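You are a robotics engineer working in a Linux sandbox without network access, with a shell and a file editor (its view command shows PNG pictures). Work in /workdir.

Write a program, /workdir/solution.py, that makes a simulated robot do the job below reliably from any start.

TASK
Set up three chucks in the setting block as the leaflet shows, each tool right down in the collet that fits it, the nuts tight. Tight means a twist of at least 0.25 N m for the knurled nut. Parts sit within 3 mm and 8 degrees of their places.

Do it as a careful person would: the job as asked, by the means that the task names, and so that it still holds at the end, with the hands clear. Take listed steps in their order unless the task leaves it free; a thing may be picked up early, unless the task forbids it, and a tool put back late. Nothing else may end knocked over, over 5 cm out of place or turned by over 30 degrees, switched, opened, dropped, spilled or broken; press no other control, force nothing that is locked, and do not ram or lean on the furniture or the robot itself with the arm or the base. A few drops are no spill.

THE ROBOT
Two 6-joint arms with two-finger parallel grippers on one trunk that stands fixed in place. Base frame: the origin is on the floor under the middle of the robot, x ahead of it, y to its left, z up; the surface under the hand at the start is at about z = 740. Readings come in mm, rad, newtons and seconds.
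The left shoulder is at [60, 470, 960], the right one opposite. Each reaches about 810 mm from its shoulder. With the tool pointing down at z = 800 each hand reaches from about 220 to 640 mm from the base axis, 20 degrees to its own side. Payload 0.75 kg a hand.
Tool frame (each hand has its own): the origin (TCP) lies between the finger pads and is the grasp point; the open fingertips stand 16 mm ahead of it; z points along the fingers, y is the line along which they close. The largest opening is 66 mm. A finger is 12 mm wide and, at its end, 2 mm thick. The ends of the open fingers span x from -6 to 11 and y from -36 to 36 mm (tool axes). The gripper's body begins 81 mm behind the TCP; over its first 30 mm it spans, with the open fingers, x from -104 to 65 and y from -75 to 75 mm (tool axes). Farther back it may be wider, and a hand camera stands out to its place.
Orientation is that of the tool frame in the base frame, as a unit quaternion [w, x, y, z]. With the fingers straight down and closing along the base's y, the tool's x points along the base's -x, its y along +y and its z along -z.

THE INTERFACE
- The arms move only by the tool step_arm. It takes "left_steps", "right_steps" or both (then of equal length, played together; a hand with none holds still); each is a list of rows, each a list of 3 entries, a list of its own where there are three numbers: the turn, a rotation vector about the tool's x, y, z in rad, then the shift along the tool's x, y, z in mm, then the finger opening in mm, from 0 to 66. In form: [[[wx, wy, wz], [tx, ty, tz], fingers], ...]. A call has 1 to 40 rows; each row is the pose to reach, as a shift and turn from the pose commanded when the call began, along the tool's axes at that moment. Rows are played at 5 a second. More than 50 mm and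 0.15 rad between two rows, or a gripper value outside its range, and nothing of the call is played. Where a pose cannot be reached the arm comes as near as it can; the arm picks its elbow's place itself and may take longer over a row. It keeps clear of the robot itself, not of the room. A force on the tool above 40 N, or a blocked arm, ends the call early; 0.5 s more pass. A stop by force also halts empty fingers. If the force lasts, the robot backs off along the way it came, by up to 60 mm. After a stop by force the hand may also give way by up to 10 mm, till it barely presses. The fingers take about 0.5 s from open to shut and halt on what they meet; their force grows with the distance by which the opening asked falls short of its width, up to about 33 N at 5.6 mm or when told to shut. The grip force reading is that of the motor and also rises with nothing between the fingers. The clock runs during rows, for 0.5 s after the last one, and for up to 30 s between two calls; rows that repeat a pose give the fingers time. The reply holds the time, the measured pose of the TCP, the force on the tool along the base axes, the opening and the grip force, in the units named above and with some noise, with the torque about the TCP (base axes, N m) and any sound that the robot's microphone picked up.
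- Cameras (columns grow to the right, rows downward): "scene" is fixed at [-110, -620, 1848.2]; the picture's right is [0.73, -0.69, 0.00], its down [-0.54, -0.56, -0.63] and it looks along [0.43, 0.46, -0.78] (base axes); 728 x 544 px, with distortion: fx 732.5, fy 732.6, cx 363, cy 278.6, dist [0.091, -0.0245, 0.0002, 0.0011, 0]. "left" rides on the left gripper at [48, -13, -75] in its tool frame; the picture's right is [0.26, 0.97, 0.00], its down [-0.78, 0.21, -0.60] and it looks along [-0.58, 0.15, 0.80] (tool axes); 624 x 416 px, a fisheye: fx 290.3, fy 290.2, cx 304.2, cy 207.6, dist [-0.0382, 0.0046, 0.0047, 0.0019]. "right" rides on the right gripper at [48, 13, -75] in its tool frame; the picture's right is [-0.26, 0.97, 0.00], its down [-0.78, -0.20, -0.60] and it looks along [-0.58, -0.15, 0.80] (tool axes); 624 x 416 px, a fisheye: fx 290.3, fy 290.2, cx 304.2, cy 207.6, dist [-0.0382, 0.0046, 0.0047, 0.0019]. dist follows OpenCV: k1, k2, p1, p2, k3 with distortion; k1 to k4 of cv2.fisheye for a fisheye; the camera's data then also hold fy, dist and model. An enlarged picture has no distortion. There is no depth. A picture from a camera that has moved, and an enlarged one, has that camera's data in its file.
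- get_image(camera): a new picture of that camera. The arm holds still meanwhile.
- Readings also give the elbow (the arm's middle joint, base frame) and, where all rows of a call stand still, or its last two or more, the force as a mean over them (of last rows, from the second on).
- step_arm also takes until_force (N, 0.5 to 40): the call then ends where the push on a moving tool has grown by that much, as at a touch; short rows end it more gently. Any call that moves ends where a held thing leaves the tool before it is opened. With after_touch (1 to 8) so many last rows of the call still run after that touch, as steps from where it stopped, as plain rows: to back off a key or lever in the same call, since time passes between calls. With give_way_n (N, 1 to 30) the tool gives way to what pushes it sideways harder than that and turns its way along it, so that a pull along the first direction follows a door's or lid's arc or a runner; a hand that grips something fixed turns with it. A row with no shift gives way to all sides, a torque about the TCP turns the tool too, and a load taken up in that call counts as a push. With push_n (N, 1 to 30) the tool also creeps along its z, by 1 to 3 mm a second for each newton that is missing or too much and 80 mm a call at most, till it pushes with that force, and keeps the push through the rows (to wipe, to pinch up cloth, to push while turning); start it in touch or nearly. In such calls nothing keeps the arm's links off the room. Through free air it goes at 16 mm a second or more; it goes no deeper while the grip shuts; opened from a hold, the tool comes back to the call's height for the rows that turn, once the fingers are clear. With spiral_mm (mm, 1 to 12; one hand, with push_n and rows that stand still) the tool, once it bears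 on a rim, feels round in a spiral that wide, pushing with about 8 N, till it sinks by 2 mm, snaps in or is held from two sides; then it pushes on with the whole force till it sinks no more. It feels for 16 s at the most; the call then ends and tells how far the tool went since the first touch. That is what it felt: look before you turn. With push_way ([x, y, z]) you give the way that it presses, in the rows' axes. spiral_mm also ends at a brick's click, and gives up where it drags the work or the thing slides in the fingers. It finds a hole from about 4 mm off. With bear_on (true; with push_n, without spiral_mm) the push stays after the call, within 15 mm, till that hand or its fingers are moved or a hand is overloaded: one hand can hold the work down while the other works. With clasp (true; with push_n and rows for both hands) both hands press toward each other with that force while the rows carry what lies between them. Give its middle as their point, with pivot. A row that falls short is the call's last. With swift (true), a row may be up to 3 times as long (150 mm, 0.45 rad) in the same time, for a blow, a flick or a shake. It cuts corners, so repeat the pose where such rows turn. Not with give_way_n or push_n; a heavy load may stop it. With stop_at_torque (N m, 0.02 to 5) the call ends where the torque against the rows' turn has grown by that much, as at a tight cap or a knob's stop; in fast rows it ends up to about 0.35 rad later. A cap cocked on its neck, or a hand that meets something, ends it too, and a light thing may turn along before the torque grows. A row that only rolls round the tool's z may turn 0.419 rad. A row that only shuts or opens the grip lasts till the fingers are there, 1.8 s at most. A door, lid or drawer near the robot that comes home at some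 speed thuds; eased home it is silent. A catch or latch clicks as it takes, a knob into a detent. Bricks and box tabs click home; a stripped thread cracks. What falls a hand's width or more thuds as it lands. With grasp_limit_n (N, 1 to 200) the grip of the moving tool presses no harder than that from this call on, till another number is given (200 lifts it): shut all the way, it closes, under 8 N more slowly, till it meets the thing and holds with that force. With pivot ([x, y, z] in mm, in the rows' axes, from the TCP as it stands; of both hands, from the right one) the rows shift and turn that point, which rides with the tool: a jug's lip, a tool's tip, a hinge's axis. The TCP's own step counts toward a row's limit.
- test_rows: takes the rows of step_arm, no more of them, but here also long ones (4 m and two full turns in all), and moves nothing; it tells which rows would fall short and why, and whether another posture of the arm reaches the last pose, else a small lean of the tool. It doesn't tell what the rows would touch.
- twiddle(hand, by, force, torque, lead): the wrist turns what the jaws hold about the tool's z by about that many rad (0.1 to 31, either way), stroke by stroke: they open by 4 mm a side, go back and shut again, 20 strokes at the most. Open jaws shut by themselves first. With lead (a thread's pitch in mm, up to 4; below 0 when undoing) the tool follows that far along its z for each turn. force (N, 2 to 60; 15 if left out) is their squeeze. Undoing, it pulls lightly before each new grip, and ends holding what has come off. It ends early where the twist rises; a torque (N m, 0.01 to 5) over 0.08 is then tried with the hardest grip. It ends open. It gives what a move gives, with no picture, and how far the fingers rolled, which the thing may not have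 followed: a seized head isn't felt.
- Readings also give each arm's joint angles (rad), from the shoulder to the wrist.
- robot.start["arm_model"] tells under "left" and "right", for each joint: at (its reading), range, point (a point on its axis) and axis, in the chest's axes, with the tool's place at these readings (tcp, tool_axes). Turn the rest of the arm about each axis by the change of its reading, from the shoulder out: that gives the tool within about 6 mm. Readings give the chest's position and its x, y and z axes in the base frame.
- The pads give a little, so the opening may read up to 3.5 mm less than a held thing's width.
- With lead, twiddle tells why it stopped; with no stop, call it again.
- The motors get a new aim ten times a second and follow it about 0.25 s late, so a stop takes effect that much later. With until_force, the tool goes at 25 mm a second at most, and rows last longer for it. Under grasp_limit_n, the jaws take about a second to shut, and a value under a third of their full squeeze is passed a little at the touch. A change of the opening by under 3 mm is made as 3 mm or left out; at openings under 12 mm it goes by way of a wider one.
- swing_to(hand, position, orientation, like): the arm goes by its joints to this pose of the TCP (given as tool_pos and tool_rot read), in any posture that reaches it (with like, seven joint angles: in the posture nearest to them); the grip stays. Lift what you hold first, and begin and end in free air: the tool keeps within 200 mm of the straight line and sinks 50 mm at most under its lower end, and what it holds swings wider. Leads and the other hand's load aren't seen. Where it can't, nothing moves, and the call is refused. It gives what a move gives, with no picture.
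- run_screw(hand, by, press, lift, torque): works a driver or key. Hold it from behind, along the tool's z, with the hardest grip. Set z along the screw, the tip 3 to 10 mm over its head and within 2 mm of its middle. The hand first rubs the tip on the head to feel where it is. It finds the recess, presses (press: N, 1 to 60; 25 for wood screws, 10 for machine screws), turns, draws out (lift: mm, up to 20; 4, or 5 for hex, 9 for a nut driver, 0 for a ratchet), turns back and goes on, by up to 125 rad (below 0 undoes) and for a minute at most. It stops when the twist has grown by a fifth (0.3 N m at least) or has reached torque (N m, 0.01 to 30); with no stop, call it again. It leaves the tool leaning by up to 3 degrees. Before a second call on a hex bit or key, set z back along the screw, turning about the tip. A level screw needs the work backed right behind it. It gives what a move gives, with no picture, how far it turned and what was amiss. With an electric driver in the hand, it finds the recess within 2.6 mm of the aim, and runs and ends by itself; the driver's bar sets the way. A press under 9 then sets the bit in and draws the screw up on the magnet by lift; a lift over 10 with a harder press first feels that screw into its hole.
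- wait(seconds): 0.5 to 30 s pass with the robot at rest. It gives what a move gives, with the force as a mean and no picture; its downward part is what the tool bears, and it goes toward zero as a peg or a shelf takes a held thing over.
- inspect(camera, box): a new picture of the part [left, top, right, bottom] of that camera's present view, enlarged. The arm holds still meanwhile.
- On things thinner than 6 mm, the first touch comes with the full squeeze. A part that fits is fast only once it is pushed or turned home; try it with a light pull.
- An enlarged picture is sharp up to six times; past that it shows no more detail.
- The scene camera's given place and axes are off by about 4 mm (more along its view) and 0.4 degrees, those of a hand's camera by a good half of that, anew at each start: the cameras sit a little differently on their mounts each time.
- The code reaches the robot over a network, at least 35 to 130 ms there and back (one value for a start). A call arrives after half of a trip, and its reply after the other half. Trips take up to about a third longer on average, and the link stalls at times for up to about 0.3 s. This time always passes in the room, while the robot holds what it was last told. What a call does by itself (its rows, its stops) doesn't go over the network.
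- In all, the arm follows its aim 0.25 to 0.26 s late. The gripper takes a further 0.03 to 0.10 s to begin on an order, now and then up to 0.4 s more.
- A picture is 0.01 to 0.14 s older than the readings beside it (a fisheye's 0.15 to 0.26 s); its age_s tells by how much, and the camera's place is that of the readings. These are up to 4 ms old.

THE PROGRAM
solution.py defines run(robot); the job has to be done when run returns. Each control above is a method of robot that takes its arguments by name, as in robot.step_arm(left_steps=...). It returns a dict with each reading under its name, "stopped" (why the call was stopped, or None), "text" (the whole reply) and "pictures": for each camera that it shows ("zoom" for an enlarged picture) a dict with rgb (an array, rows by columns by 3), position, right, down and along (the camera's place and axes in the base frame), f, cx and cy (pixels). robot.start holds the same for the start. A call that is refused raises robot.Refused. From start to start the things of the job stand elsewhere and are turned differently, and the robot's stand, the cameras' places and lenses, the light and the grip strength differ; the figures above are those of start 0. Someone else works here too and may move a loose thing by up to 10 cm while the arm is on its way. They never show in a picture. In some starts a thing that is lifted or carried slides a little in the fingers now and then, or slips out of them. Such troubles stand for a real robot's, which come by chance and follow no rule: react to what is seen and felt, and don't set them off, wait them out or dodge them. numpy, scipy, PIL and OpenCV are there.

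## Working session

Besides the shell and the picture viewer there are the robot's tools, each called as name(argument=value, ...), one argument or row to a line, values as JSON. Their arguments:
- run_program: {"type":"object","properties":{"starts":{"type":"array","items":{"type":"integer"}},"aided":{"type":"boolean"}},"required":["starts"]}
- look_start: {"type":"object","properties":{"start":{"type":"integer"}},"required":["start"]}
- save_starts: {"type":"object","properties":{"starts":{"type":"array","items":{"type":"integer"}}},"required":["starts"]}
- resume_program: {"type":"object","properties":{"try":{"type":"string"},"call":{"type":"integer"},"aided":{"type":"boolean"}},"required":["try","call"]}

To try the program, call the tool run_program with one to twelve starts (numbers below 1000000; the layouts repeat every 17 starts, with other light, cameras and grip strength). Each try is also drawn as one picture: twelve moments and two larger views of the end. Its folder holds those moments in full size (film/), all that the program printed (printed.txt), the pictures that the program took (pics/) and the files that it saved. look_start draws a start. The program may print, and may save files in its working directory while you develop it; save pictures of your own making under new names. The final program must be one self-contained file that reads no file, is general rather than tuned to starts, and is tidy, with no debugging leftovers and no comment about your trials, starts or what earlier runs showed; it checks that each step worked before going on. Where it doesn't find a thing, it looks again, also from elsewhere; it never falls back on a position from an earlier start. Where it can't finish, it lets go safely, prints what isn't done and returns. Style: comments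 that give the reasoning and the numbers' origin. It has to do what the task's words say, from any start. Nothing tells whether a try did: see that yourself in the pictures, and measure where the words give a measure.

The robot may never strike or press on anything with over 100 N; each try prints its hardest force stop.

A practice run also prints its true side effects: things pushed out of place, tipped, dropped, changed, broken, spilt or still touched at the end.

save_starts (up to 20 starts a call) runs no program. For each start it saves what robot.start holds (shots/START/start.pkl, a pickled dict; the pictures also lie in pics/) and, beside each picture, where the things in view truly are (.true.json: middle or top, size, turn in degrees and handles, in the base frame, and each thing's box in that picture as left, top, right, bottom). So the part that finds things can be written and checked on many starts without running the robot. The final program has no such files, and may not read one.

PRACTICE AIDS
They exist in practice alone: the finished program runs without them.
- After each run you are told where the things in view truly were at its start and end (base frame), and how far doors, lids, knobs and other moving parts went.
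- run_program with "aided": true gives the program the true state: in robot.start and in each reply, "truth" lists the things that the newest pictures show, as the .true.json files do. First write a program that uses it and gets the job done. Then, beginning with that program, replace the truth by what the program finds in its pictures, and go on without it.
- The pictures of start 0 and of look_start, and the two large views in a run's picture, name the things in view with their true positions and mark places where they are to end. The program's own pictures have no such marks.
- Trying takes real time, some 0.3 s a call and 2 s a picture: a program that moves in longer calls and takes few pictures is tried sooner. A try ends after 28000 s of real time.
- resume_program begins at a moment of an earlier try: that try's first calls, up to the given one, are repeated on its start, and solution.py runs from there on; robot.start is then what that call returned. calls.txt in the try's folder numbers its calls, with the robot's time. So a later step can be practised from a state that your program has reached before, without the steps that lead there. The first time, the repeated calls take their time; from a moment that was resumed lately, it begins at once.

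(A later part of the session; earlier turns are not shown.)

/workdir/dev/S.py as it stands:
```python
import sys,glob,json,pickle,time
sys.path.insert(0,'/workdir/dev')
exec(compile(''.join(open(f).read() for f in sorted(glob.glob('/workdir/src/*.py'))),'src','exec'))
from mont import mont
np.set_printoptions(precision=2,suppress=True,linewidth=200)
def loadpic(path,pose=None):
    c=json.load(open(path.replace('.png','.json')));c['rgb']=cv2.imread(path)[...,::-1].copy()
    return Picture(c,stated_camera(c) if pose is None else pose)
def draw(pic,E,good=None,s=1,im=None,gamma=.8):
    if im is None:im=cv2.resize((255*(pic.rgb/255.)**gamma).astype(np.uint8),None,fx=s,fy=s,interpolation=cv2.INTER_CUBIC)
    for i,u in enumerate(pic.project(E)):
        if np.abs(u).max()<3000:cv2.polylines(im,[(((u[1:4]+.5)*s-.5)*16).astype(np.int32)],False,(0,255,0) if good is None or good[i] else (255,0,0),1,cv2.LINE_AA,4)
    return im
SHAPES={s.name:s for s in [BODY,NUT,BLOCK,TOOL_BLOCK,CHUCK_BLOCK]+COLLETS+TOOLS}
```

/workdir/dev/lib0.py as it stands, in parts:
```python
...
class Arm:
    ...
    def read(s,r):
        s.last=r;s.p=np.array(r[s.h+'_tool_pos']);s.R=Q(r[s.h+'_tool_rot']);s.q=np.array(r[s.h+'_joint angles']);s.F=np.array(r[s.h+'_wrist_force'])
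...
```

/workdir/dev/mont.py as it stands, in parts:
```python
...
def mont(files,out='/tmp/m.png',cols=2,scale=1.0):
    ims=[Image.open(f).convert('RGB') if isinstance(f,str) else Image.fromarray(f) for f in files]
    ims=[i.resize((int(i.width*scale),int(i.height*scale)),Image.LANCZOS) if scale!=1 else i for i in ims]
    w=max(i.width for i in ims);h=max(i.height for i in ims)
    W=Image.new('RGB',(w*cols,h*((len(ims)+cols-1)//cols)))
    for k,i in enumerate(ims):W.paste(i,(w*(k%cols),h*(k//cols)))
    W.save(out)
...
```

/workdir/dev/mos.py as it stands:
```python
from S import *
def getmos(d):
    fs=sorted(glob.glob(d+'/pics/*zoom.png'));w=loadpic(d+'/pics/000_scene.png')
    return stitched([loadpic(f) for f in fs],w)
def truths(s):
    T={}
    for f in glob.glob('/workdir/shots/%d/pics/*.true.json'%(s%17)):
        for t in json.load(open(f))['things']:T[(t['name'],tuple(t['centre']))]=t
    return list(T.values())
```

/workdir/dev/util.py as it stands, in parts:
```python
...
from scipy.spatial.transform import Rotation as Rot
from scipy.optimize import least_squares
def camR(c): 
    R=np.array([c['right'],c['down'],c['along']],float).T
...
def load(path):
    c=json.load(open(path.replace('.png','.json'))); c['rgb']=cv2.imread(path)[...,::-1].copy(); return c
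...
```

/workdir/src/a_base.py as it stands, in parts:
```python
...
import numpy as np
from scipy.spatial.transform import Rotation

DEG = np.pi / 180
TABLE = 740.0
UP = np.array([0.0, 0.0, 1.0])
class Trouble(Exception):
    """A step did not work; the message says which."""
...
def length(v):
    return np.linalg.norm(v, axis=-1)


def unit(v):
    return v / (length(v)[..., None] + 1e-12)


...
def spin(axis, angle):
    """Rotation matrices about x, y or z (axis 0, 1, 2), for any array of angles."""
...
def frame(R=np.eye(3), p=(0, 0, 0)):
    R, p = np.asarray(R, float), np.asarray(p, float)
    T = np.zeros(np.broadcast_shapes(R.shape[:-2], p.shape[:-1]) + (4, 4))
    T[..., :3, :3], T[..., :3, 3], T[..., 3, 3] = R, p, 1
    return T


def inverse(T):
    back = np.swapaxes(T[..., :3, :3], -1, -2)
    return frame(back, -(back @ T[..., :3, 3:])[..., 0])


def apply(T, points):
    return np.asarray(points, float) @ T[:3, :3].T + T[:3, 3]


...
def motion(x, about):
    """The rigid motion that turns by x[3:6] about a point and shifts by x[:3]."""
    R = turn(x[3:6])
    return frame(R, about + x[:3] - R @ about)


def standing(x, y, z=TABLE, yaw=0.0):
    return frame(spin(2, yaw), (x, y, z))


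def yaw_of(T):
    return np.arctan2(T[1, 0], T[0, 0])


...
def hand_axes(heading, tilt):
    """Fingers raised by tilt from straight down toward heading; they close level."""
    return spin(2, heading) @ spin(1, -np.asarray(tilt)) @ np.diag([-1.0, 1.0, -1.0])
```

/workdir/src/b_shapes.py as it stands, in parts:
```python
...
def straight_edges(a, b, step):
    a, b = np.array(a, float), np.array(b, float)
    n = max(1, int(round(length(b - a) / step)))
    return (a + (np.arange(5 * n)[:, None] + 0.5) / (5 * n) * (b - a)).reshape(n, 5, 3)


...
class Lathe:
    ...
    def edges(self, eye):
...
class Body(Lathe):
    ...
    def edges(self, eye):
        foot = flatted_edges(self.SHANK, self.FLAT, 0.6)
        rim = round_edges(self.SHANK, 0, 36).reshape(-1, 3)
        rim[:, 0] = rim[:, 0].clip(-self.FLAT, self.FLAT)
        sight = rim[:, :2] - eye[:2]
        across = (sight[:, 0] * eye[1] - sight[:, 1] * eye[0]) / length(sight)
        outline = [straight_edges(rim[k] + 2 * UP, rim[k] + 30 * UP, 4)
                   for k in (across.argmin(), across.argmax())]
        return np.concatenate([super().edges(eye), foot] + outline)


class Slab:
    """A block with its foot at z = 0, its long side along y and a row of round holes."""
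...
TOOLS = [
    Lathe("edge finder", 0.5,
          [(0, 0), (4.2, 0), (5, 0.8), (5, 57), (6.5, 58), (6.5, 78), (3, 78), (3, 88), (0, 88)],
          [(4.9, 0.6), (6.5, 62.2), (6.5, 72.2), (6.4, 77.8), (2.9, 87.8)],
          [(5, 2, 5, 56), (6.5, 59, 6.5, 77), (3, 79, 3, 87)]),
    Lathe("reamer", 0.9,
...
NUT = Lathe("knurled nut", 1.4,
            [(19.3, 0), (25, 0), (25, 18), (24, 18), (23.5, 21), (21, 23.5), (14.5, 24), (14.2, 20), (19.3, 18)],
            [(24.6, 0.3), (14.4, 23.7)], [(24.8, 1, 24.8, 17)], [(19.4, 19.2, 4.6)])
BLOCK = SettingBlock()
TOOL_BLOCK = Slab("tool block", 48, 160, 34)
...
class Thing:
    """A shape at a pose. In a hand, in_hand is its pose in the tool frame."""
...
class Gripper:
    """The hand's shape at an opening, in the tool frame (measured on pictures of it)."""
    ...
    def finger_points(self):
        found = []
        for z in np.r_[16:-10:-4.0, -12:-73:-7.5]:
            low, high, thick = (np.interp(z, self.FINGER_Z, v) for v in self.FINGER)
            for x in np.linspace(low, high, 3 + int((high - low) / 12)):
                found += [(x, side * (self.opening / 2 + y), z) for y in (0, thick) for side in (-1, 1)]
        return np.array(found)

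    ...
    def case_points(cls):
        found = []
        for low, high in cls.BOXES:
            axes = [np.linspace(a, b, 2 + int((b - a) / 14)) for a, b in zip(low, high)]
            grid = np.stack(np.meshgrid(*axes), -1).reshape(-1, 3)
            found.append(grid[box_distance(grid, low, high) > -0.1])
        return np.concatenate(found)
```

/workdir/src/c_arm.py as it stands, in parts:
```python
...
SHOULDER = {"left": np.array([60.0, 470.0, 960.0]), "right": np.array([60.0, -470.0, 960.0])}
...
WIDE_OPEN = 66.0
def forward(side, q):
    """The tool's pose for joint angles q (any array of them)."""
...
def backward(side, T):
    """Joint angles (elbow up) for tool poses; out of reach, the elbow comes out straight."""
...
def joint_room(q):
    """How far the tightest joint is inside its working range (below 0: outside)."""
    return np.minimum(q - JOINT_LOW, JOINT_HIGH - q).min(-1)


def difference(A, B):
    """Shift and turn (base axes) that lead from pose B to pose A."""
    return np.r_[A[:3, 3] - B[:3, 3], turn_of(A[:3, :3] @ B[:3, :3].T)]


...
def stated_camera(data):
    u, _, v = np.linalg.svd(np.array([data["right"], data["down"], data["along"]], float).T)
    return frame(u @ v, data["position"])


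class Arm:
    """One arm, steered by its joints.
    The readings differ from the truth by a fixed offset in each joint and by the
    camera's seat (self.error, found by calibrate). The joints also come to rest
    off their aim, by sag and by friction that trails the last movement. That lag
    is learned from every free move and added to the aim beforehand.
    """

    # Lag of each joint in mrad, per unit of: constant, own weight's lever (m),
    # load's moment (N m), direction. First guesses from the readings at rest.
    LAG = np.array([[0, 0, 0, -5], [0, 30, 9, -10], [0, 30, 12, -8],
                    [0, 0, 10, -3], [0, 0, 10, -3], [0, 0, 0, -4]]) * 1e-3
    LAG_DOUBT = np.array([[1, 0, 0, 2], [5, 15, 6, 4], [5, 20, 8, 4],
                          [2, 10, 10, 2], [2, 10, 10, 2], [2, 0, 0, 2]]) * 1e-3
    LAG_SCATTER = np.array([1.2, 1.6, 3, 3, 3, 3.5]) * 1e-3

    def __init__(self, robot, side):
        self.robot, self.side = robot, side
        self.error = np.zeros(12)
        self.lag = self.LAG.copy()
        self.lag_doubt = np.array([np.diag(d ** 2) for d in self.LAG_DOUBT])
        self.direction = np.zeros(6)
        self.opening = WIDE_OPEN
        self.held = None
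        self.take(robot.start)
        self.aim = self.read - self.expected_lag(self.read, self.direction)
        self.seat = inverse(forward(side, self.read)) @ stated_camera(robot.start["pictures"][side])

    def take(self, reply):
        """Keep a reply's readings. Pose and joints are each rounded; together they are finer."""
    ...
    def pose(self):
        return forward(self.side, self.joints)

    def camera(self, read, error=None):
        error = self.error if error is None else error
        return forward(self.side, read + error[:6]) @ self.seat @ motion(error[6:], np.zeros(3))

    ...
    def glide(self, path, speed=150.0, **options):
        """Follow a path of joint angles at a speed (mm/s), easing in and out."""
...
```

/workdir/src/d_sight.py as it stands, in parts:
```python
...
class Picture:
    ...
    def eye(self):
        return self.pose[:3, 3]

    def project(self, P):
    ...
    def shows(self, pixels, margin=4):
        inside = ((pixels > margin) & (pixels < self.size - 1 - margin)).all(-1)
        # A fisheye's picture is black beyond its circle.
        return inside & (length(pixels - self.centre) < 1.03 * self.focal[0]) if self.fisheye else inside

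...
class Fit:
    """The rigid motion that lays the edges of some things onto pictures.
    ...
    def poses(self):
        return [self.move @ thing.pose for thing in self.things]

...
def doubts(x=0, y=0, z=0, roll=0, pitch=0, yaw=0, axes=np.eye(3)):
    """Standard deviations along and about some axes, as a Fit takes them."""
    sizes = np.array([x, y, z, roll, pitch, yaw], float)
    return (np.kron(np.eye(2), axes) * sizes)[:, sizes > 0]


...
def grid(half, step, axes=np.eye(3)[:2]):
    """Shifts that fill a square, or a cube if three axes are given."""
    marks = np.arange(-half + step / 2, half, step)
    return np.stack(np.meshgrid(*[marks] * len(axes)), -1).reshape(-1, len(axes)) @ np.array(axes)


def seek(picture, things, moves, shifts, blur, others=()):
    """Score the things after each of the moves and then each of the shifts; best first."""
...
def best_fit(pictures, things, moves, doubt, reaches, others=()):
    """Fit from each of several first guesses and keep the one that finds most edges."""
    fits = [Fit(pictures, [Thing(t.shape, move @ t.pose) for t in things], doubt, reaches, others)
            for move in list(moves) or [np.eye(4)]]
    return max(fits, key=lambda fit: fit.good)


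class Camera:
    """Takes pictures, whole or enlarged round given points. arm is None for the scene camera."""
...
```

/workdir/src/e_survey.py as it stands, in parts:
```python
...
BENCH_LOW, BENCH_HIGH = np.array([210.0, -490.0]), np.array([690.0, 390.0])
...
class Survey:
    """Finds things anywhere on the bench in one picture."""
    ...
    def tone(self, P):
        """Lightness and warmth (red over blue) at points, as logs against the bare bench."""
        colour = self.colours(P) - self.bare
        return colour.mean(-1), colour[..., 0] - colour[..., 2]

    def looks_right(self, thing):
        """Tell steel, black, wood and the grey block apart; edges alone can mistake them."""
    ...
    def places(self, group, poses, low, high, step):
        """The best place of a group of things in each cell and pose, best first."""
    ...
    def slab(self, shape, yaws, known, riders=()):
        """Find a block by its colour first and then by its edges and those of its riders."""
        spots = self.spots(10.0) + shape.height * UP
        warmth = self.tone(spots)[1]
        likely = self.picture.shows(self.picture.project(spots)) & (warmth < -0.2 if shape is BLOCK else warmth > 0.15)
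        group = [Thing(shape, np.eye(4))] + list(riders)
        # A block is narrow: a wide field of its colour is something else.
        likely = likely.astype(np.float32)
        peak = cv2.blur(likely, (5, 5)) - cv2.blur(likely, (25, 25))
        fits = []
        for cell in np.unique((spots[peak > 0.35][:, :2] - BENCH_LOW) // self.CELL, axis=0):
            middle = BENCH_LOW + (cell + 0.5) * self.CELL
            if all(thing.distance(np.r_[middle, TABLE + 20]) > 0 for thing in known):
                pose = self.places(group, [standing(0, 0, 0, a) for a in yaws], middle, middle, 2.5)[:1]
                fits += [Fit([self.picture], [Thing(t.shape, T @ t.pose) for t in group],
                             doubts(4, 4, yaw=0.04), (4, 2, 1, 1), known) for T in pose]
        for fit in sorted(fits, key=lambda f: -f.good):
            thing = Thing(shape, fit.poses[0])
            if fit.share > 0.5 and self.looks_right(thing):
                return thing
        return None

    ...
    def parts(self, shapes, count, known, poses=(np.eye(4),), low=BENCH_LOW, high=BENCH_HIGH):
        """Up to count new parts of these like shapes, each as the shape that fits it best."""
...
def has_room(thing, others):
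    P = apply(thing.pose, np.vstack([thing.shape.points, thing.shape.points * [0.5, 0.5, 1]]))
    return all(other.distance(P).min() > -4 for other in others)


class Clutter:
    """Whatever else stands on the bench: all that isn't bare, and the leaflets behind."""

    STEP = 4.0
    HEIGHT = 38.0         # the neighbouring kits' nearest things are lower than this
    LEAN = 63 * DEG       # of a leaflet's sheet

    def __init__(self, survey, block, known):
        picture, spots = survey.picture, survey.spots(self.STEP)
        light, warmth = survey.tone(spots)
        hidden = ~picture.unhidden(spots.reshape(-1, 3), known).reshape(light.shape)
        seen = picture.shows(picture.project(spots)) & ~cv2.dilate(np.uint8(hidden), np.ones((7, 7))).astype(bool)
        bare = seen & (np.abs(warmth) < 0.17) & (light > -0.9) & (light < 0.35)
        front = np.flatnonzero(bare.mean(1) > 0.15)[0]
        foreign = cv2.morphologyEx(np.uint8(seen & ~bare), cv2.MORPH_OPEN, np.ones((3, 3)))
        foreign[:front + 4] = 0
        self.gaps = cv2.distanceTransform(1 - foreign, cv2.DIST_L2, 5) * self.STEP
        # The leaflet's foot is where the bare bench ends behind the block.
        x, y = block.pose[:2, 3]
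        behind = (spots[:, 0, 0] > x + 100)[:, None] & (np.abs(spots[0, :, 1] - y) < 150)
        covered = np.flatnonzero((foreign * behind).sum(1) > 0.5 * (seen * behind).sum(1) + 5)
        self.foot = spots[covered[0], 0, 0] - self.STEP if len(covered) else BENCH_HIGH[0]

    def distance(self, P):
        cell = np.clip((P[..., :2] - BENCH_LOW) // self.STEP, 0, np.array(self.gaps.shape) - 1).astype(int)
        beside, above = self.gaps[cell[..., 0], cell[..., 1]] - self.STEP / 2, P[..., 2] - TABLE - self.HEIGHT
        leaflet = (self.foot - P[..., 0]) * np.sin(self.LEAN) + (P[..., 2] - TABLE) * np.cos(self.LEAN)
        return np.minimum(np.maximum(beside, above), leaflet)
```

View /tmp/m.png

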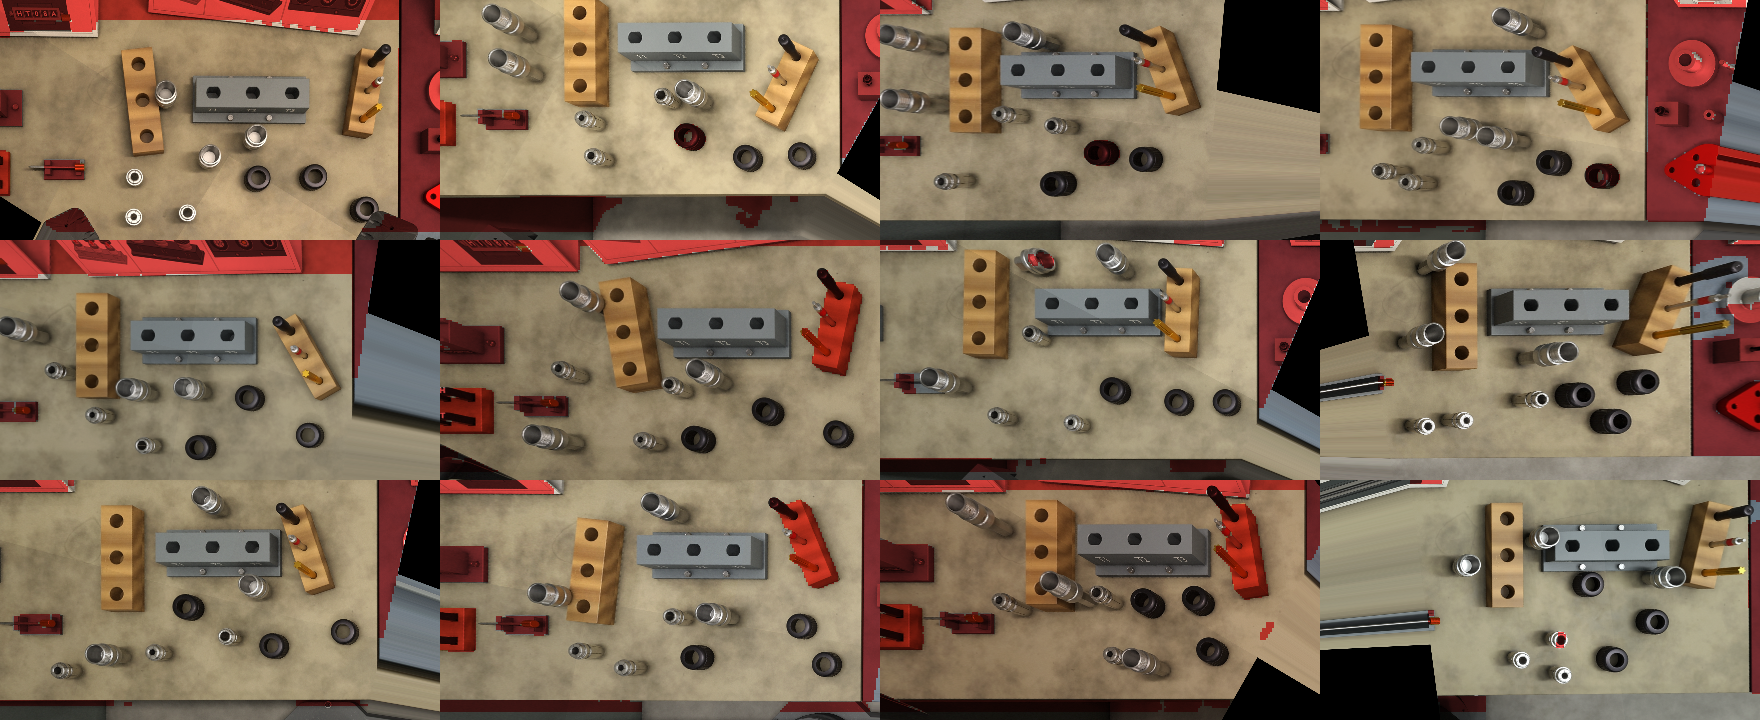

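View /workdir/runs/013_start22/mosaic.png

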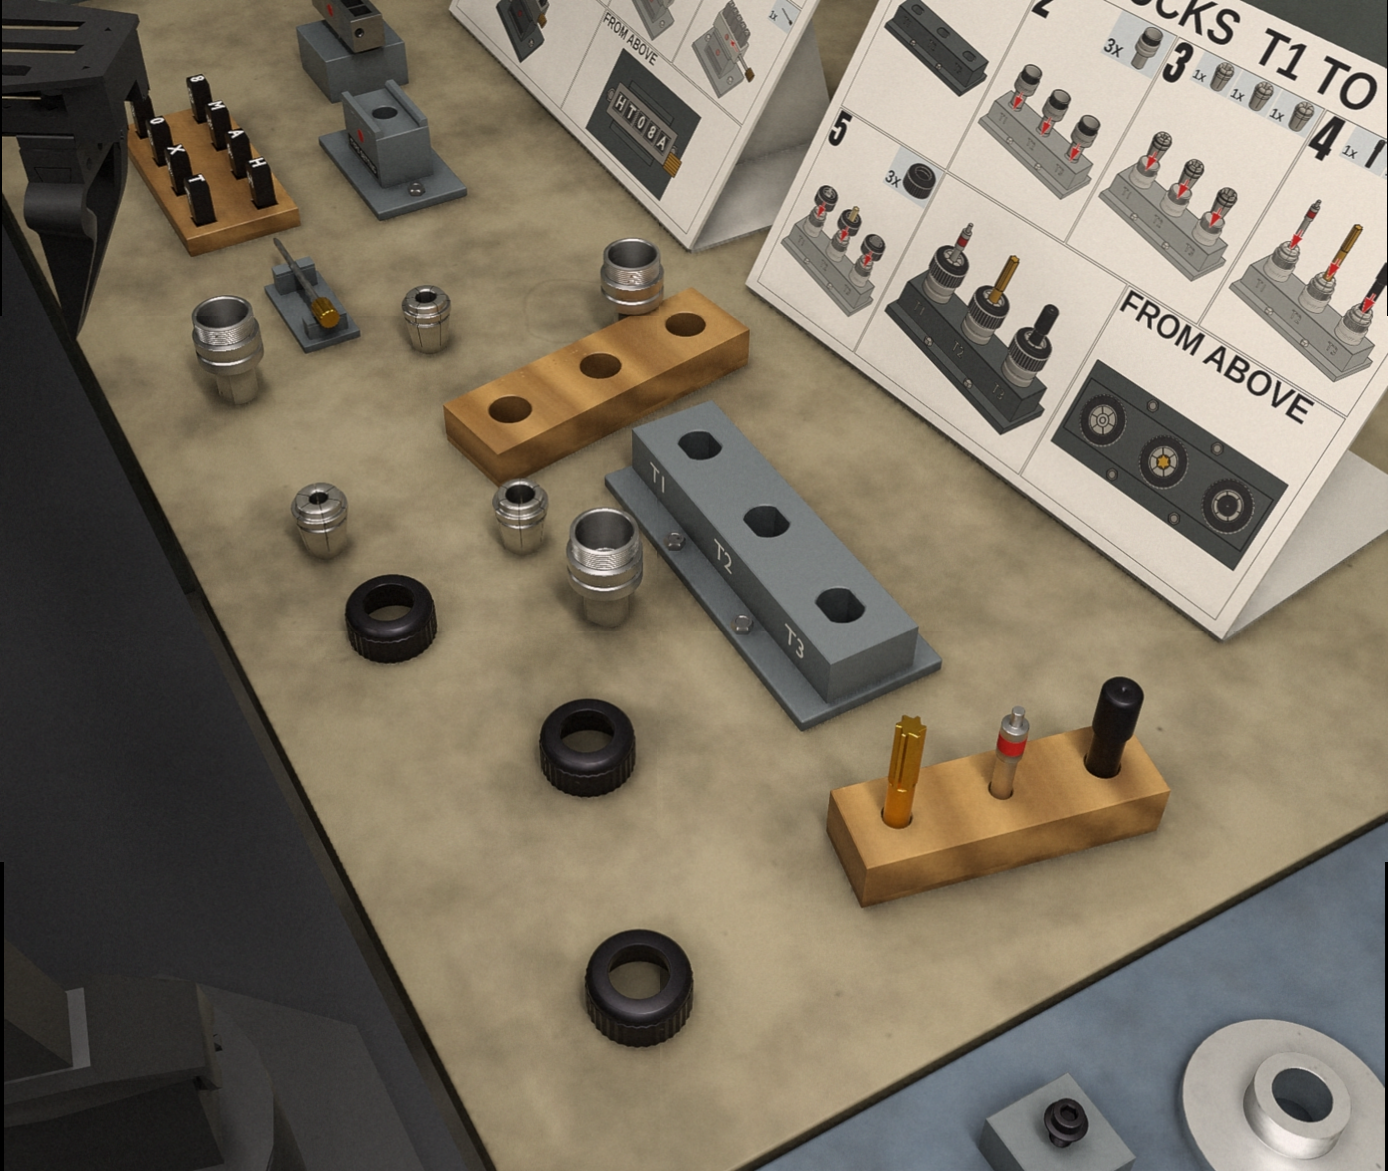

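```bash
cd /workdir && cat dev/cal3.py dev/mont.py; ls runs/013_start22 runs/008_start13 runs/008_start13/pics | head -80; python3 -c "
import json
d=json.load(open('shots/0/pics/000_scene.true.json'));print(d.keys())
for t in d['things']:print(t)
"
```

```text
import sys;sys.path.insert(0,'dev')
from vis0 import *
from lib0 import BEND
np.set_printoptions(precision=2,suppress=True,linewidth=200)
def getdata(d,B,yaw):
    D=[];B=np.array(B,float)
    prev={};st=pickle.load(open('shots/%d/start.pkl'%int(d.split('start')[1]),'rb'))
    for o in pickle.load(open(d+'/poses.pkl','rb')):
        h=o['h'];Rs=Q(st[h+'_tool_rot']);c0=st['pictures'][h];MR=Rs.T@camR(c0);Mt=Rs.T@(c0['position']-st[h+'_tool_pos']);Rt=o['R0']@MR.T;q=ik(h,o['t0']-Rt@Mt,Rt)
        if q is None:continue
        o['q']=q;o['dir']=np.sign(q-prev.get(h,q));o['dq']=q-prev.get(h,q);prev[h]=q
        if o['n']<60:continue
        c=prep(load(o['file']));Rb=rz(yaw);E,s=block_edges((o['t']-B)@Rb)
        uv=projq(c,(E@Rb.T+B-o['t'])@o['R']);n,tgt,g,ok=match(c,uv,s,2)
        good=(np.abs(np.einsum('gi,gi->g',uv.mean(1)-tgt,n))<1)&(g>.025);del c['im'],c['rgb']
        o.update(c=c,E=E[good],nn=n[good],tgt=tgt[good]);D.append(o)
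    return D
def grav(q):
    # moment arms
    e1=BEND-q[1];e2=np.pi/2-q[1]-q[2];p,R=fk('left',q);u=np.array([np.cos(q[0]),np.sin(q[0]),0]);z=R[:,2]
    a3=rz(q[0])@ry(-e2);ax4=a3[:,0];ax5=(a3@rx(q[3]))[:,1];g=np.array([0,0,-1.])
    hz=z@u
    return np.array([0,(.9*np.cos(e1)+.6*np.cos(e2)+.15*hz),.6*np.cos(e2)+.15*hz,np.cross(z,g)@ax4,np.cross(z,g)@ax5,np.cross(-R[:,0],g)@z])
def true_cam(o,dq,m):
    p0,R0=fk(o['h'],o['q']);p1,R1=fk(o['h'],o['q']+dq);E=R1@R0.T
    R=E@o['R0'];return R@ex(m[:3]),p1+E@(o['t0']-p0)+R@m[3:]
def resid(o,dq,m,B,yaw):
    R,t=true_cam(o,dq,m);return np.einsum('gi,gi->g',projq(o['c'],(o['E']@rz(yaw).T+B-t)@R).mean(1)-o['tgt'],o['nn'])
def solve(D,B,yaw,feat,sig):
    nf=len(sig)
    def un(x,o):
        y=x[4+(o['h']=='left')*(12+nf):][:12+nf];return y[:6]+feat(o)@y[12:],y[6:12],B+x[:3],yaw+x[3]
    S=np.r_[8,8,2,.02,np.tile(np.r_[[.03]*6,[.004]*3,[2]*3,sig],2)]
    for o in D:o['f']=None
    f=lambda x:np.concatenate([resid(o,*un(x*S,o))/.6 for o in D]+[x])
    x=np.zeros(len(S))
    for sc in(50,20,8,4,2,2,2,2):
        r=f(x);J=np.stack([(f(x+1e-4*e)-r)/1e-4 for e in np.eye(len(S))],1);w=1/(1+(r/sc)**2);w[-len(S):]=1
        x=x-np.linalg.solve((J.T*w)@J,(J.T*w)@r)
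    x=x*S
    rr=[resid(o,*un(x,o)) for o in D]
    print(' block',x[:4])
    for k,h in enumerate(('right','left')):
        y=x[4+k*(12+nf):][:12+nf];print(' ',h,'rms %.2f'%np.sqrt(np.mean(np.concatenate([r for r,o in zip(rr,D) if o['h']==h and np.abs(r).mean()<3])**2)),'out',sum(np.abs(r).mean()>3 for r,o in zip(rr,D) if o['h']==h),'off',y[:6]*1e3,'cam',y[6:9]*1e3,y[9:12],'x',y[12:]*1e3)
    return x,un
if __name__=='__main__':
  for d,B,yaw in(('runs/008_start13',[541.5,-4,780],0),('runs/008_start6',[543,-50,780],.01)):
    D=getdata(d,B,yaw);B=np.array(B,float);print(d,len(D))
    for o in D:o['g']=grav(o['q'])
    solve(D,B,yaw,lambda o:np.zeros((6,0)),[])
    solve(D,B,yaw,lambda o:np.diag(o['g'])[:,1:],[.03]*5)
    solve(D,B,yaw,lambda o:np.hstack([np.diag(o['g'])[:,1:],np.diag(o['dir'])]),[.03]*5+[.01]*6)
    solve(D,B,yaw,lambda o:np.hstack([np.diag(o['g'])[:,1:],np.diag(np.tanh(o['g']*20))[:,3:],np.diag(o['dir'])]),[.03]*5+[.01]*9)
import sys
from PIL import Image
def mont(files,out='/tmp/m.png',cols=2,scale=1.0):
    ims=[Image.open(f).convert('RGB') if isinstance(f,str) else Image.fromarray(f) for f in files]
    ims=[i.resize((int(i.width*scale),int(i.height*scale)),Image.LANCZOS) if scale!=1 else i for i in ims]
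    w=max(i.width for i in ims);h=max(i.height for i in ims)
    W=Image.new('RGB',(w*cols,h*((len(ims)+cols-1)//cols)))
    for k,i in enumerate(ims):W.paste(i,(w*(k%cols),h*(k//cols)))
    W.save(out)
if __name__=='__main__': mont(sys.argv[3:],cols=int(sys.argv[1]),scale=float(sys.argv[2]))
runs/008_start13:
calls.txt
film
film.png
log.pkl
pics
poses.pkl
printed.txt
solution.py

runs/008_start13/pics:
000_left.json
000_left.png
000_right.json
000_right.png
000_scene.json
000_scene.png
006_scene.json
006_scene.png
007_zoom.json
007_zoom.png
008_zoom.json
008_zoom.png
009_zoom.json
009_zoom.png
010_zoom.json
010_zoom.png
011_zoom.json
011_zoom.png
012_zoom.json
012_zoom.png
013_zoom.json
013_zoom.png
014_zoom.json
014_zoom.png
015_zoom.json
015_zoom.png
016_zoom.json
016_zoom.png
017_zoom.json
017_zoom.png
018_zoom.json
018_zoom.png
019_zoom.json
019_zoom.png
020_zoom.json
020_zoom.png
021_zoom.json
021_zoom.png
025_left.json
025_left.png
027_left.json
027_left.png
029_left.json
029_left.png
032_left.json
032_left.png
034_left.json
034_left.png
037_left.json
037_left.png
039_left.json
039_left.png
042_left.json
042_left.png
044_left.json
044_left.png
047_left.json
047_left.png
049_left.json
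049_left.png
052_left.json
052_left.png
054_left.json
054_left.png
057_left.json
057_left.png
059_left.json
059_left.png
062_left.json
dict_keys(['time_s', 'things'])
{'name': 'chuck body', 'centre': [366.0, -28.0, 773.0], 'size': [42.0, 42.0, 66.0], 'yaw': 127.0, 'tilt': 0, 'foot_top_z': [740.0, 806.0], 'box': [316, 316, 341, 350]}
{'name': 'small collet', 'centre': [253.0, 115.0, 760.0], 'size': [32.0, 32.0, 40.0], 'yaw': -25.0, 'tilt': 0, 'foot_top_z': [740.0, 780.0], 'box': [221, 316, 239, 339]}
{'name': 'edge finder', 'centre': [498.0, -332.0, 790.0], 'size': [13.0, 13.0, 88.0], 'yaw': -99.0, 'tilt': 0, 'foot_top_z': [746.0, 834.0], 'box': [506, 378, 518, 402]}
{'name': 'chuck body', 'centre': [484.0, 56.0, 773.0], 'size': [42.0, 42.0, 66.0], 'yaw': 146.0, 'tilt': 0, 'foot_top_z': [740.0, 806.0], 'box': [334, 256, 357, 289]}
{'name': 'medium collet', 'centre': [329.0, 114.0, 760.0], 'size': [32.0, 32.0, 40.0], 'yaw': -135.0, 'tilt': 0, 'foot_top_z': [740.0, 780.0], 'box': [254, 293, 272, 316]}
{'name': 'reamer', 'centre': [444.0, -323.0, 794.0], 'size': [14.0, 14.0, 96.0], 'yaw': -99.0, 'tilt': 0, 'foot_top_z': [746.0, 842.0], 'box': [479, 390, 494, 419]}
{'name': 'chuck body', 'centre': [404.0, -114.0, 773.0], 'size': [42.0, 42.0, 66.0], 'yaw': 67.0, 'tilt': 0, 'foot_top_z': [740.0, 806.0], 'box': [365, 332, 390, 364]}
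{'name': 'large collet', 'centre': [261.0, 13.0, 760.0], 'size': [32.0, 32.0, 40.0], 'yaw': 49.0, 'tilt': 0, 'foot_top_z': [740.0, 780.0], 'box': [260, 347, 279, 371]}
{'name': 'test bar', 'centre': [552.0, -341.0, 788.0], 'size': [20.0, 20.0, 84.0], 'yaw': -99.0, 'tilt': 0, 'foot_top_z': [746.0, 830.0], 'box': [529, 360, 546, 387]}
{'name': 'knurled nut', 'centre': [333.0, -126.0, 752.0], 'size': [50.0, 50.0, 24.0], 'yaw': -95.0, 'tilt': 0, 'foot_top_z': [740.0, 764.0], 'box': [338, 373, 361, 402]}
{'name': 'knurled nut', 'centre': [336.0, -236.0, 752.0], 'size': [50.0, 50.0, 24.0], 'yaw': 63.0, 'tilt': 0, 'foot_top_z': [740.0, 764.0]}
{'name': 'knurled nut', 'centre': [274.0, -337.0, 752.0], 'size': [50.0, 50.0, 24.0], 'yaw': -81.0, 'tilt': 0, 'foot_top_z': [740.0, 764.0], 'box': [420, 499, 434, 514]}
{'name': 'locking pin', 'centre': [350.0, 266.0, 764.0], 'size': [108.0, 14.0, 14.0], 'yaw': -90.0, 'tilt': 0, 'foot_top_z': [757.0, 771.0], 'box': [208, 239, 243, 272]}
{'name': 'chuck block', 'centre': [479.0, 100.0, 755.0], 'size': [60.0, 200.0, 30.0], 'yaw': -83.0, 'tilt': 0, 'foot_top_z': [740.0, 770.0], 'box': [281, 229, 373, 313]}
{'name': 'tool block', 'centre': [498.0, -332.0, 757.0], 'size': [48.0, 160.0, 34.0], 'yaw': -99.0, 'tilt': 0, 'foot_top_z': [740.0, 774.0], 'box': [461, 368, 555, 444]}
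{'name': 'pin rest', 'centre': [350.0, 255.0, 752.0], 'size': [80.0, 40.0, 24.0], 'yaw': -90.0, 'tilt': 0, 'foot_top_z': [740.0, 764.0], 'box': [208, 245, 249, 282]}
```

```bash
cd /workdir && cat > /tmp/t2.py <<'E'
import sys;sys.path.insert(0,'dev')
from mos import *
o=[]
for s,nm in((22,'tool block'),(26,'tool block'),(27,'tool block'),(18,'knurled nut'),(19,'knurled nut'),(20,'knurled nut')):
    p=getmos('runs/013_start%d'%s);T=truths(s);S=Survey(p)
    for t in T:
        if t['name']!=nm:continue
        c=np.array(t['centre'][:2])
        if nm=='tool block':
            group=[Thing(TOOL_BLOCK,np.eye(4))]+[Thing(TOOLS[1],h) for h in TOOL_HOLES]
            P=S.places(group,[standing(0,0,0,a) for a in np.arange(0,180,3)*DEG],c-10,c+10,2.5)[:1]
            f=Fit([p],[Thing(t.shape,P[0]@t.pose) for t in group],doubts(4,4,yaw=.04),(4,2,1,1))
        else:
            P=S.places([Thing(NUT,np.eye(4))],[np.eye(4)],c-10,c+10,2)
            f=Fit([p],[Thing(NUT,P[0])],doubts(4,4),(2,1,1))
        th=Thing(f.things[0].shape,f.poses[0])
        print(s,nm,c,f.poses[0][:3,3],f.good,f.seen,S.looks_right(th))
        if f.share<.65:
            im=draw(p,f.edges[0],f.found,s=1.5);u=(p.project(th.middle)*1.5).astype(int);o.append(im[max(u[1]-200,0):u[1]+160,max(u[0]-240,0):u[0]+240])
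mont(o[:9],cols=3)
E
python3 /tmp/t2.py
```

```text
18 knurled nut [ 411. -117.] [ 412.35 -116.93  740.  ] 39 47 True
18 knurled nut [ 369. -232.] [ 370.4  -231.62  740.  ] 46 47 True
18 knurled nut [ 373. -339.] [ 374.9  -338.13  740.  ] 44 47 True
19 knurled nut [325.  24.] [322.88  20.03 740.  ] 41 48 True
19 knurled nut [385. -61.] [383.49 -64.72 740.  ] 40 48 True
19 knurled nut [ 373. -149.] [ 370.93 -151.8   740.  ] 44 48 True
20 knurled nut [304. -18.] [303.36 -14.2  740.  ] 43 48 True
20 knurled nut [363. -92.] [362.98 -89.33 740.  ] 41 47 True
20 knurled nut [ 337. -186.] [ 336.77 -183.81  740.  ] 41 48 TrueTraceback (most recent call last):
  File "/tmp/t2.py", line 20, in <module>
    mont(o[:9],cols=3)
    ~~~~^^^^^^^^^^^^^^
  File "/workdir/dev/mont.py", line 6, in mont
    w=max(i.width for i in ims);h=max(i.height for i in ims)
ValueError: max() iterable argument is empty
```

```bash
cd /workdir && cat > /tmp/t2.py <<'E'
import sys;sys.path.insert(0,'dev')
from mos import *
o=[]
for s in (22,26,27):
    p=getmos('runs/013_start%d'%s);S=Survey(p)
    spots=S.spots(10.)+34*UP;w=S.tone(spots)[1];likely=(p.shows(p.project(spots))&(w>.15)).astype(np.float32)
    peak = cv2.blur(likely, (5, 5)) - cv2.blur(likely, (25, 25))
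    cells=np.unique((spots[peak > 0.35][:, :2] - BENCH_LOW) // 40, axis=0);print(s,len(cells))
    group=[Thing(TOOL_BLOCK,np.eye(4))]+[Thing(TOOLS[1],h) for h in TOOL_HOLES];F=[]
    for c in cells:
        m=BENCH_LOW+(c+.5)*40
        if m[1]>-200:continue
        for T in S.places(group,[standing(0,0,0,a) for a in np.arange(0,180,3)*DEG],m,m,2.5)[:1]:
            F.append(Fit([p],[Thing(t.shape,T@t.pose) for t in group],doubts(4,4,yaw=.04),(4,2,1,1)))
    f=max(F,key=lambda f:f.good);th=Thing(TOOL_BLOCK,f.poses[0]);print(f.poses[0][:3,3],f.good,f.seen,S.looks_right(th))
    im=draw(p,f.edges[0],f.found);u=(p.project(th.middle)).astype(int);o.append(im[max(u[1]-220,0):u[1]+160,max(u[0]-240,0):u[0]+240])
for s in (18,19,20):
    p=getmos('runs/013_start%d'%s);S=Survey(p)
    print([t.pose[:2,3].round() for t in S.parts([NUT],5,[])])
mont(o[:9],cols=3)
E
python3 /tmp/t2.py
```

```text
22 36
[ 500.42 -415.27  740.  ] 54 127 True
26 37
[ 554.73 -358.89  740.  ] 60 124 True
27 37
[ 532.53 -351.6   740.  ] 61 123 True
[array([ 370., -232.]), array([ 370., -232.]), array([ 375., -338.]), array([ 412., -117.])]
[array([ 371., -152.]), array([ 371., -152.]), array([323.,  20.]), array([383., -65.])]
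[array([303., -14.]), array([363., -89.]), array([363., -89.]), array([ 337., -184.])]
```

View /tmp/m.png

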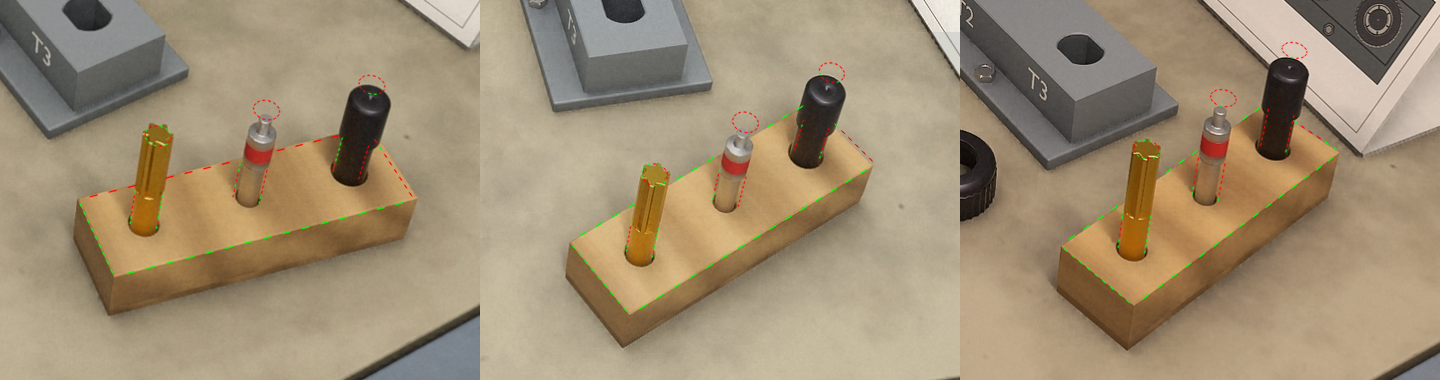

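```bash
cd /workdir && python3 - <<'E'
import re
p='src/e_survey.py';s=open(p).read()
s=s.replace('''            if fit.share > 0.5 and self.looks_right(thing):
                return thing''','''            # The riders only stand in for the real tools, so many of their edges are missed.
            if fit.share > (0.3 if riders else 0.5) and self.looks_right(thing):
                return thing''')
s=s.replace('''    P = apply(thing.pose, np.vstack([thing.shape.points, thing.shape.points * [0.5, 0.5, 1]]))
    return all(other.distance(P).min() > -4 for other in others)''','''    P = apply(thing.pose, np.vstack([thing.shape.points, thing.shape.points * [0.5, 0.5, 1]]))
    return all(other.distance(P).min() > -4 and length(other.middle - thing.middle) > 24 for other in others)''')
open(p,'w').write(s)
p='src/c_arm.py';s=open(p).read()
s=s.replace('''[0, 30, 9, -10], [0, 30, 12, -8],
                    [0, 0, 10, -3], [0, 0, 10, -3]''','''[0, 30, 4, -10], [0, 30, 5, -8],
                    [0, 0, 20, -3], [0, 0, 20, -3]''')
s=s.replace('''[5, 15, 6, 4], [5, 20, 8, 4],
                          [2, 10, 10, 2], [2, 10, 10, 2]''','''[5, 15, 4, 4], [5, 20, 6, 4],
                          [2, 10, 20, 2], [2, 10, 20, 2]''')
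open(p,'w').write(s)
p='src/b_shapes.py';s=open(p).read()
s=s.replace('''        outline = [straight_edges(rim[k] + 2 * UP, rim[k] + 30 * UP, 4)
                   for k in (across.argmin(), across.argmax())]
''','''        # The corners of the flats tell the yaw best.
        corners = np.array([self.FLAT, np.sqrt(self.SHANK ** 2 - self.FLAT ** 2), 0]) * [[1, 1, 1], [1, -1, 1]]
        feet = list(rim[[across.argmin(), across.argmax()]])
        feet += [c for c in np.vstack([corners, -corners]) if min(length(c - f) for f in feet[:2]) > 1]
        outline = [straight_edges(f + 2 * UP, f + 30 * UP, 4) for f in feet]
''')
s=s.replace("2 + int((b - a) / 14))","2 + int((b - a) / 11))")
open(p,'w').write(s)
E
cat > src/f_plan.py <<'E'
# ------------------------------------------------------------------ planning

CASE_POINTS = Gripper.case_points()


class Bench:
    """All that the hand has to keep clear of."""

    FAR = 25.0            # clearances beyond this are all the same

    def __init__(self, things, clutter=None):
        self.things, self.clutter = list(things), clutter

    def distance(self, P, without=()):
        found = np.minimum(P[:, 2] - TABLE, self.FAR)
        if self.clutter:
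            found = np.minimum(found, self.clutter.distance(P))
        things = [t for t in self.things if t not in without and t.in_hand is None]
        low = np.flatnonzero(P[:, 2] < TABLE + 150 + self.FAR)
        Q = P[low]
        for thing in things:
            reach = np.hypot(thing.shape.radius, thing.shape.height / 2) + self.FAR
            near = low[((Q - thing.middle) ** 2).sum(1) < reach ** 2]
            found[near] = np.minimum(found[near], thing.distance(P[near]))
        return found

    def clearance(self, poses, points, without=()):
        """For each pose, the least distance of some points in its frame from anything."""
        found = [np.zeros(0)]
        for first in range(0, len(poses), 200):
            T = poses[first:first + 200]
            P = points @ np.swapaxes(T[:, :3, :3], 1, 2) + T[:, None, :3, 3]
            found.append(self.distance(P.reshape(-1, 3), without).reshape(len(T), -1).min(1))
        return np.concatenate(found)

    def hand_clearance(self, poses, opening, without=()):
        # The case is less well known than the fingers, and thin things can poke between its points.
        return np.minimum(self.clearance(poses, Gripper(opening).finger_points(), without),
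                          self.clearance(poses, CASE_POINTS, without) - 4)

    def route(self, arm, goal):
        """Legs of joint angles to the goal: up by the shoulder as far as needed, across, down."""
        start, held = arm.joints, arm.held
        lifts = np.array([0, 0.04, 0.08, 0.14, 0.22, 0.32])
        for up, down in sorted(((a, b) for a in lifts for b in lifts), key=sum):
            corners = [start, start - [0, up, 0, 0, 0, 0], goal - [0, down, 0, 0, 0, 0], goal]
            legs = [np.linspace(a, b, 2 + int(np.abs(b - a).max() / 0.02))
                    for a, b in zip(corners, corners[1:]) if np.any(a != b)]
            poses = forward(arm.side, np.concatenate(legs))
            room = self.hand_clearance(poses, arm.gap)
            if held:
                room = np.minimum(room, self.clearance(poses, apply(held.in_hand, held.shape.points)))
            # Near its ends a route may be as tight as they are; on the way the arm trails by up to 12 mm.
            way = np.r_[0, np.cumsum(length(np.diff(poses[:, :3, 3], axis=0)))]
            wanted = np.minimum(np.minimum(room[0] + 0.2 * way, room[-1] + 0.2 * (way[-1] - way)) - 1.5, 15)
            if (room >= wanted).all():
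                return legs
        raise Trouble("no free way for the %s arm" % arm.side)

    def travel(self, arm, goal, opening=None):
        for leg in self.route(arm, goal):
            if arm.glide(leg, speed=150 if arm.held else 220, opening=opening):
                raise Trouble("the %s arm was stopped: %s" % (arm.side, arm.reply["stopped"]))


def park_joints(side):
    """Beside the trunk, out of the scene camera's way and of the other arm's."""
    sign = 1 if side == "left" else -1
    return backward(side, frame(hand_axes(-sign * 60 * DEG, 0), (130, sign * 230, 1080)))


E
cat > src/g_calibrate.py <<'E'
# --------------------------------------------------------------- calibration

# Standard deviations of Arm.error: joint offsets, then the camera's seat (shift, turn).
ARM_DOUBT = np.r_[0.015, 0.015, 0.02, 0.04, 0.04, 0.04, 2, 2, 2, 0.004, 0.004, 0.004]


def view_joints(arm, bench, point, count):
    """Postures, as unlike as may be, from which the hand camera sees a point past the fingers."""
    bearing = np.arctan2(*(point - SHOULDER[arm.side])[1::-1])
    heading, tilt, roll, far = (v.ravel() for v in np.meshgrid(
        np.arange(-60, 61, 15) * DEG, np.arange(0, 61, 10) * DEG, np.array([-30, 0, 30]) * DEG, [220, 270, 340]))
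    R = hand_axes(bearing + heading, tilt) @ spin(2, roll)
    poses = frame(R, point - R @ arm.seat[:3, 3] - far[:, None] * (R @ unit(np.array([-0.1, 0, 1]))))
    q = backward(arm.side, poses)
    fine = joint_room(q) > 0.12
    fine[fine] = bench.hand_clearance(poses[fine], WIDE_OPEN) > 20
    q, far = q[fine], far[fine]
    if len(q) < count:
        raise Trouble("the %s arm has no view of the block" % arm.side)
    chosen = [int(np.argmin(length(q - q.mean(0)) + far / 100))]
    while len(chosen) < count:
        chosen.append(int(np.argmax(length(q[:, None] - q[chosen]).min(1) * 220 / far)))
    return q[chosen]


class Sighting:
    """The setting block as one hand picture shows it."""

    def __init__(self, arm, picture, block, slack):
        self.arm, self.picture = arm, picture
        sight = unit(block.middle - picture.eye)
        across = np.linalg.svd(sight[None])[2][1:]
        rolls = [motion(np.r_[0, 0, 0, a * sight], block.middle) for a in np.arange(-4, 5) * 2 * DEG]
        self.fit(block, seek(picture, [block], rolls, grid(slack, 2, across), 1.2)[:3], (5, 3, 2, 1, 0.6))

    def fit(self, block, moves, reaches):
        picture = self.picture
        fit = best_fit([picture], [block], moves, doubts(10, 10, 10, 0.06, 0.06, 0.06), reaches)
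        self.sound = fit.share > 0.6 and fit.good > 40
        self.seen = inverse(picture.pose) @ fit.poses[0] @ frame(p=(0, 0, BLOCK.height / 2))
        # Besides the fit's own doubt, the arm's links yield by some tenths of a mm.
        scatter = np.diag(np.repeat([0.25, 0.001], 3) ** 2)
        self.root = np.linalg.cholesky(np.linalg.inv(np.linalg.inv(fit.information + 1e-6 * np.eye(6)) + scatter)).T

    def misfit(self, error, block_pose):
        return self.root @ difference(self.arm.camera(self.picture.read, error) @ self.seen,
                                      block_pose @ frame(p=(0, 0, BLOCK.height / 2)))


def adjust(arms, block, guess, sightings):
    """Set the arms' errors and the block's pose so that all sightings agree."""
    def unpacked(u):
        errors = {arm: u[3 + 12 * k:15 + 12 * k] * ARM_DOUBT for k, arm in enumerate(arms)}
        return errors, guess @ standing(10 * u[0], 10 * u[1], 0, 0.02 * u[2])

    def misfits(u):
        errors, pose = unpacked(u)
        return np.concatenate([u] + [s.misfit(errors[s.arm], pose) for s in sightings if s.sound])

    errors, block.pose = unpacked(least_squares(misfits, np.zeros(3 + 12 * len(arms)), loss="soft_l1", f_scale=2.5).x)
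    for arm in arms:
        arm.error = errors[arm]


def calibrate(arms, block):
    """Learn where the hands truly are from their pictures of the bolted block."""
    # Nothing else is known yet: keep above the tallest tool and short of the leaflet.
    bench = Bench([Thing(Slab("bench", 2000, 2000, 115), standing(500, 0))], Leaflets(block.pose[0, 3] + 110))
    guess, sightings = block.pose, []
    for arm in arms:
        own = []
        for q in view_joints(arm, bench, block.middle, 12):
            bench.travel(arm, q)
            own.append(Sighting(arm, arm.eye.take(), block, 24 if any(s.sound for s in own) else 60))
            adjust(arms, block, guess, sightings + own)
            if sum(s.sound for s in own) == 7:
                break
        if sum(s.sound for s in own) < 4:
            raise Trouble("the %s hand's camera does not find the setting block" % arm.side)
        sightings += own
        bench.travel(arm, park_joints(arm.side))
    for s in sightings:
        s.picture.pose = s.arm.camera(s.picture.read)
        s.fit(block, (), (2, 1, 0.6))
    adjust(arms, block, guess, sightings)
    return sightings


E
python3 - <<'E'
p='/workdir/src/a_base.py';s=open(p).read()
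s=s.replace("from scipy.spatial","from scipy.optimize import least_squares\nfrom scipy.spatial");open(p,'w').write(s)
p='/workdir/src/e_survey.py';s=open(p).read()
s=s.replace('''class Clutter:
    """Whatever else stands on the bench: all that isn't bare, and the leaflets behind."""
''','''class Leaflets:
    """The sheets that lean behind the work, their feet at x = foot."""

    LEAN = 63 * DEG

    def __init__(self, foot):
        self.foot = foot

    def distance(self, P):
        return (self.foot - P[..., 0]) * np.sin(self.LEAN) + (P[..., 2] - TABLE) * np.cos(self.LEAN)


class Clutter(Leaflets):
    """Whatever else stands on the bench: all that isn't bare, and the leaflets behind."""
''').replace('''    LEAN = 63 * DEG       # of a leaflet's sheet
''','').replace('''        leaflet = (self.foot - P[..., 0]) * np.sin(self.LEAN) + (P[..., 2] - TABLE) * np.cos(self.LEAN)
        return np.minimum(np.maximum(beside, above), leaflet)''','''        return np.minimum(np.maximum(beside, above), super().distance(P))''').replace("self.foot = spots[covered[0], 0, 0] - self.STEP if len(covered) else BENCH_HIGH[0]","super().__init__(spots[covered[0], 0, 0] - self.STEP if len(covered) else BENCH_HIGH[0])")
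open(p,'w').write(s)
p='/workdir/src/c_arm.py';s=open(p).read()
s=s.replace('''stated_camera(robot.start["pictures"][side])
''','''stated_camera(robot.start["pictures"][side])
        self.eye = Camera(robot, self)
''');open(p,'w').write(s)
E
cat > /tmp/t2.py <<'E'
import sys;sys.path.insert(0,'dev')
from mos import *
for s in range(17,29):
    f=sorted(glob.glob('runs/013_start%d/pics/*scene.png'%s))[-1];p=loadpic(f);t0=time.time()
    b=Survey(p).slab(BLOCK,np.arange(-12,13,2)*DEG,[]);print(s,f[-14:],b and (b.pose[:2,3],yaw_of(b.pose)/DEG),time.time()-t0)
E
python3 /tmp/t2.py
```

```text
17 /003_scene.png (array([ 489.44, -107.92]), np.float64(-0.45384040788013313)) 1.9904420375823975
18 /003_scene.png (array([ 591.47, -107.6 ]), np.float64(0.27055515654121515)) 1.676924228668213
19 /003_scene.png (array([537.6 , -11.35]), np.float64(0.03370604255687666)) 1.4843239784240723
20 /003_scene.png (array([541.92,  44.98]), np.float64(-0.2067998065847139)) 1.9751269817352295
21 /003_scene.png (array([486.87, -11.74]), np.float64(-0.03805457623967055)) 1.5180861949920654
22 /003_scene.png (array([ 499.33, -196.65]), np.float64(-0.059704875173600236)) 3.166051149368286
23 /003_scene.png (array([542.72, -61.78]), np.float64(0.025935833695463734)) 1.6047790050506592
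24 /003_scene.png (array([544.95, -57.15]), np.float64(0.30901305132488793)) 1.6177568435668945
25 /003_scene.png (array([541.86, -59.99]), np.float64(0.2182765768754553)) 1.5549192428588867
26 /003_scene.png (array([ 537.11, -152.76]), np.float64(-0.2762800082143808)) 2.0408337116241455
27 /003_scene.png (array([ 541.27, -158.73]), np.float64(0.08029514351826322)) 2.4018571376800537
28 /003_scene.png (array([ 554.21, -167.23]), np.float64(0.5743077844685347)) 1.8782713413238525
```

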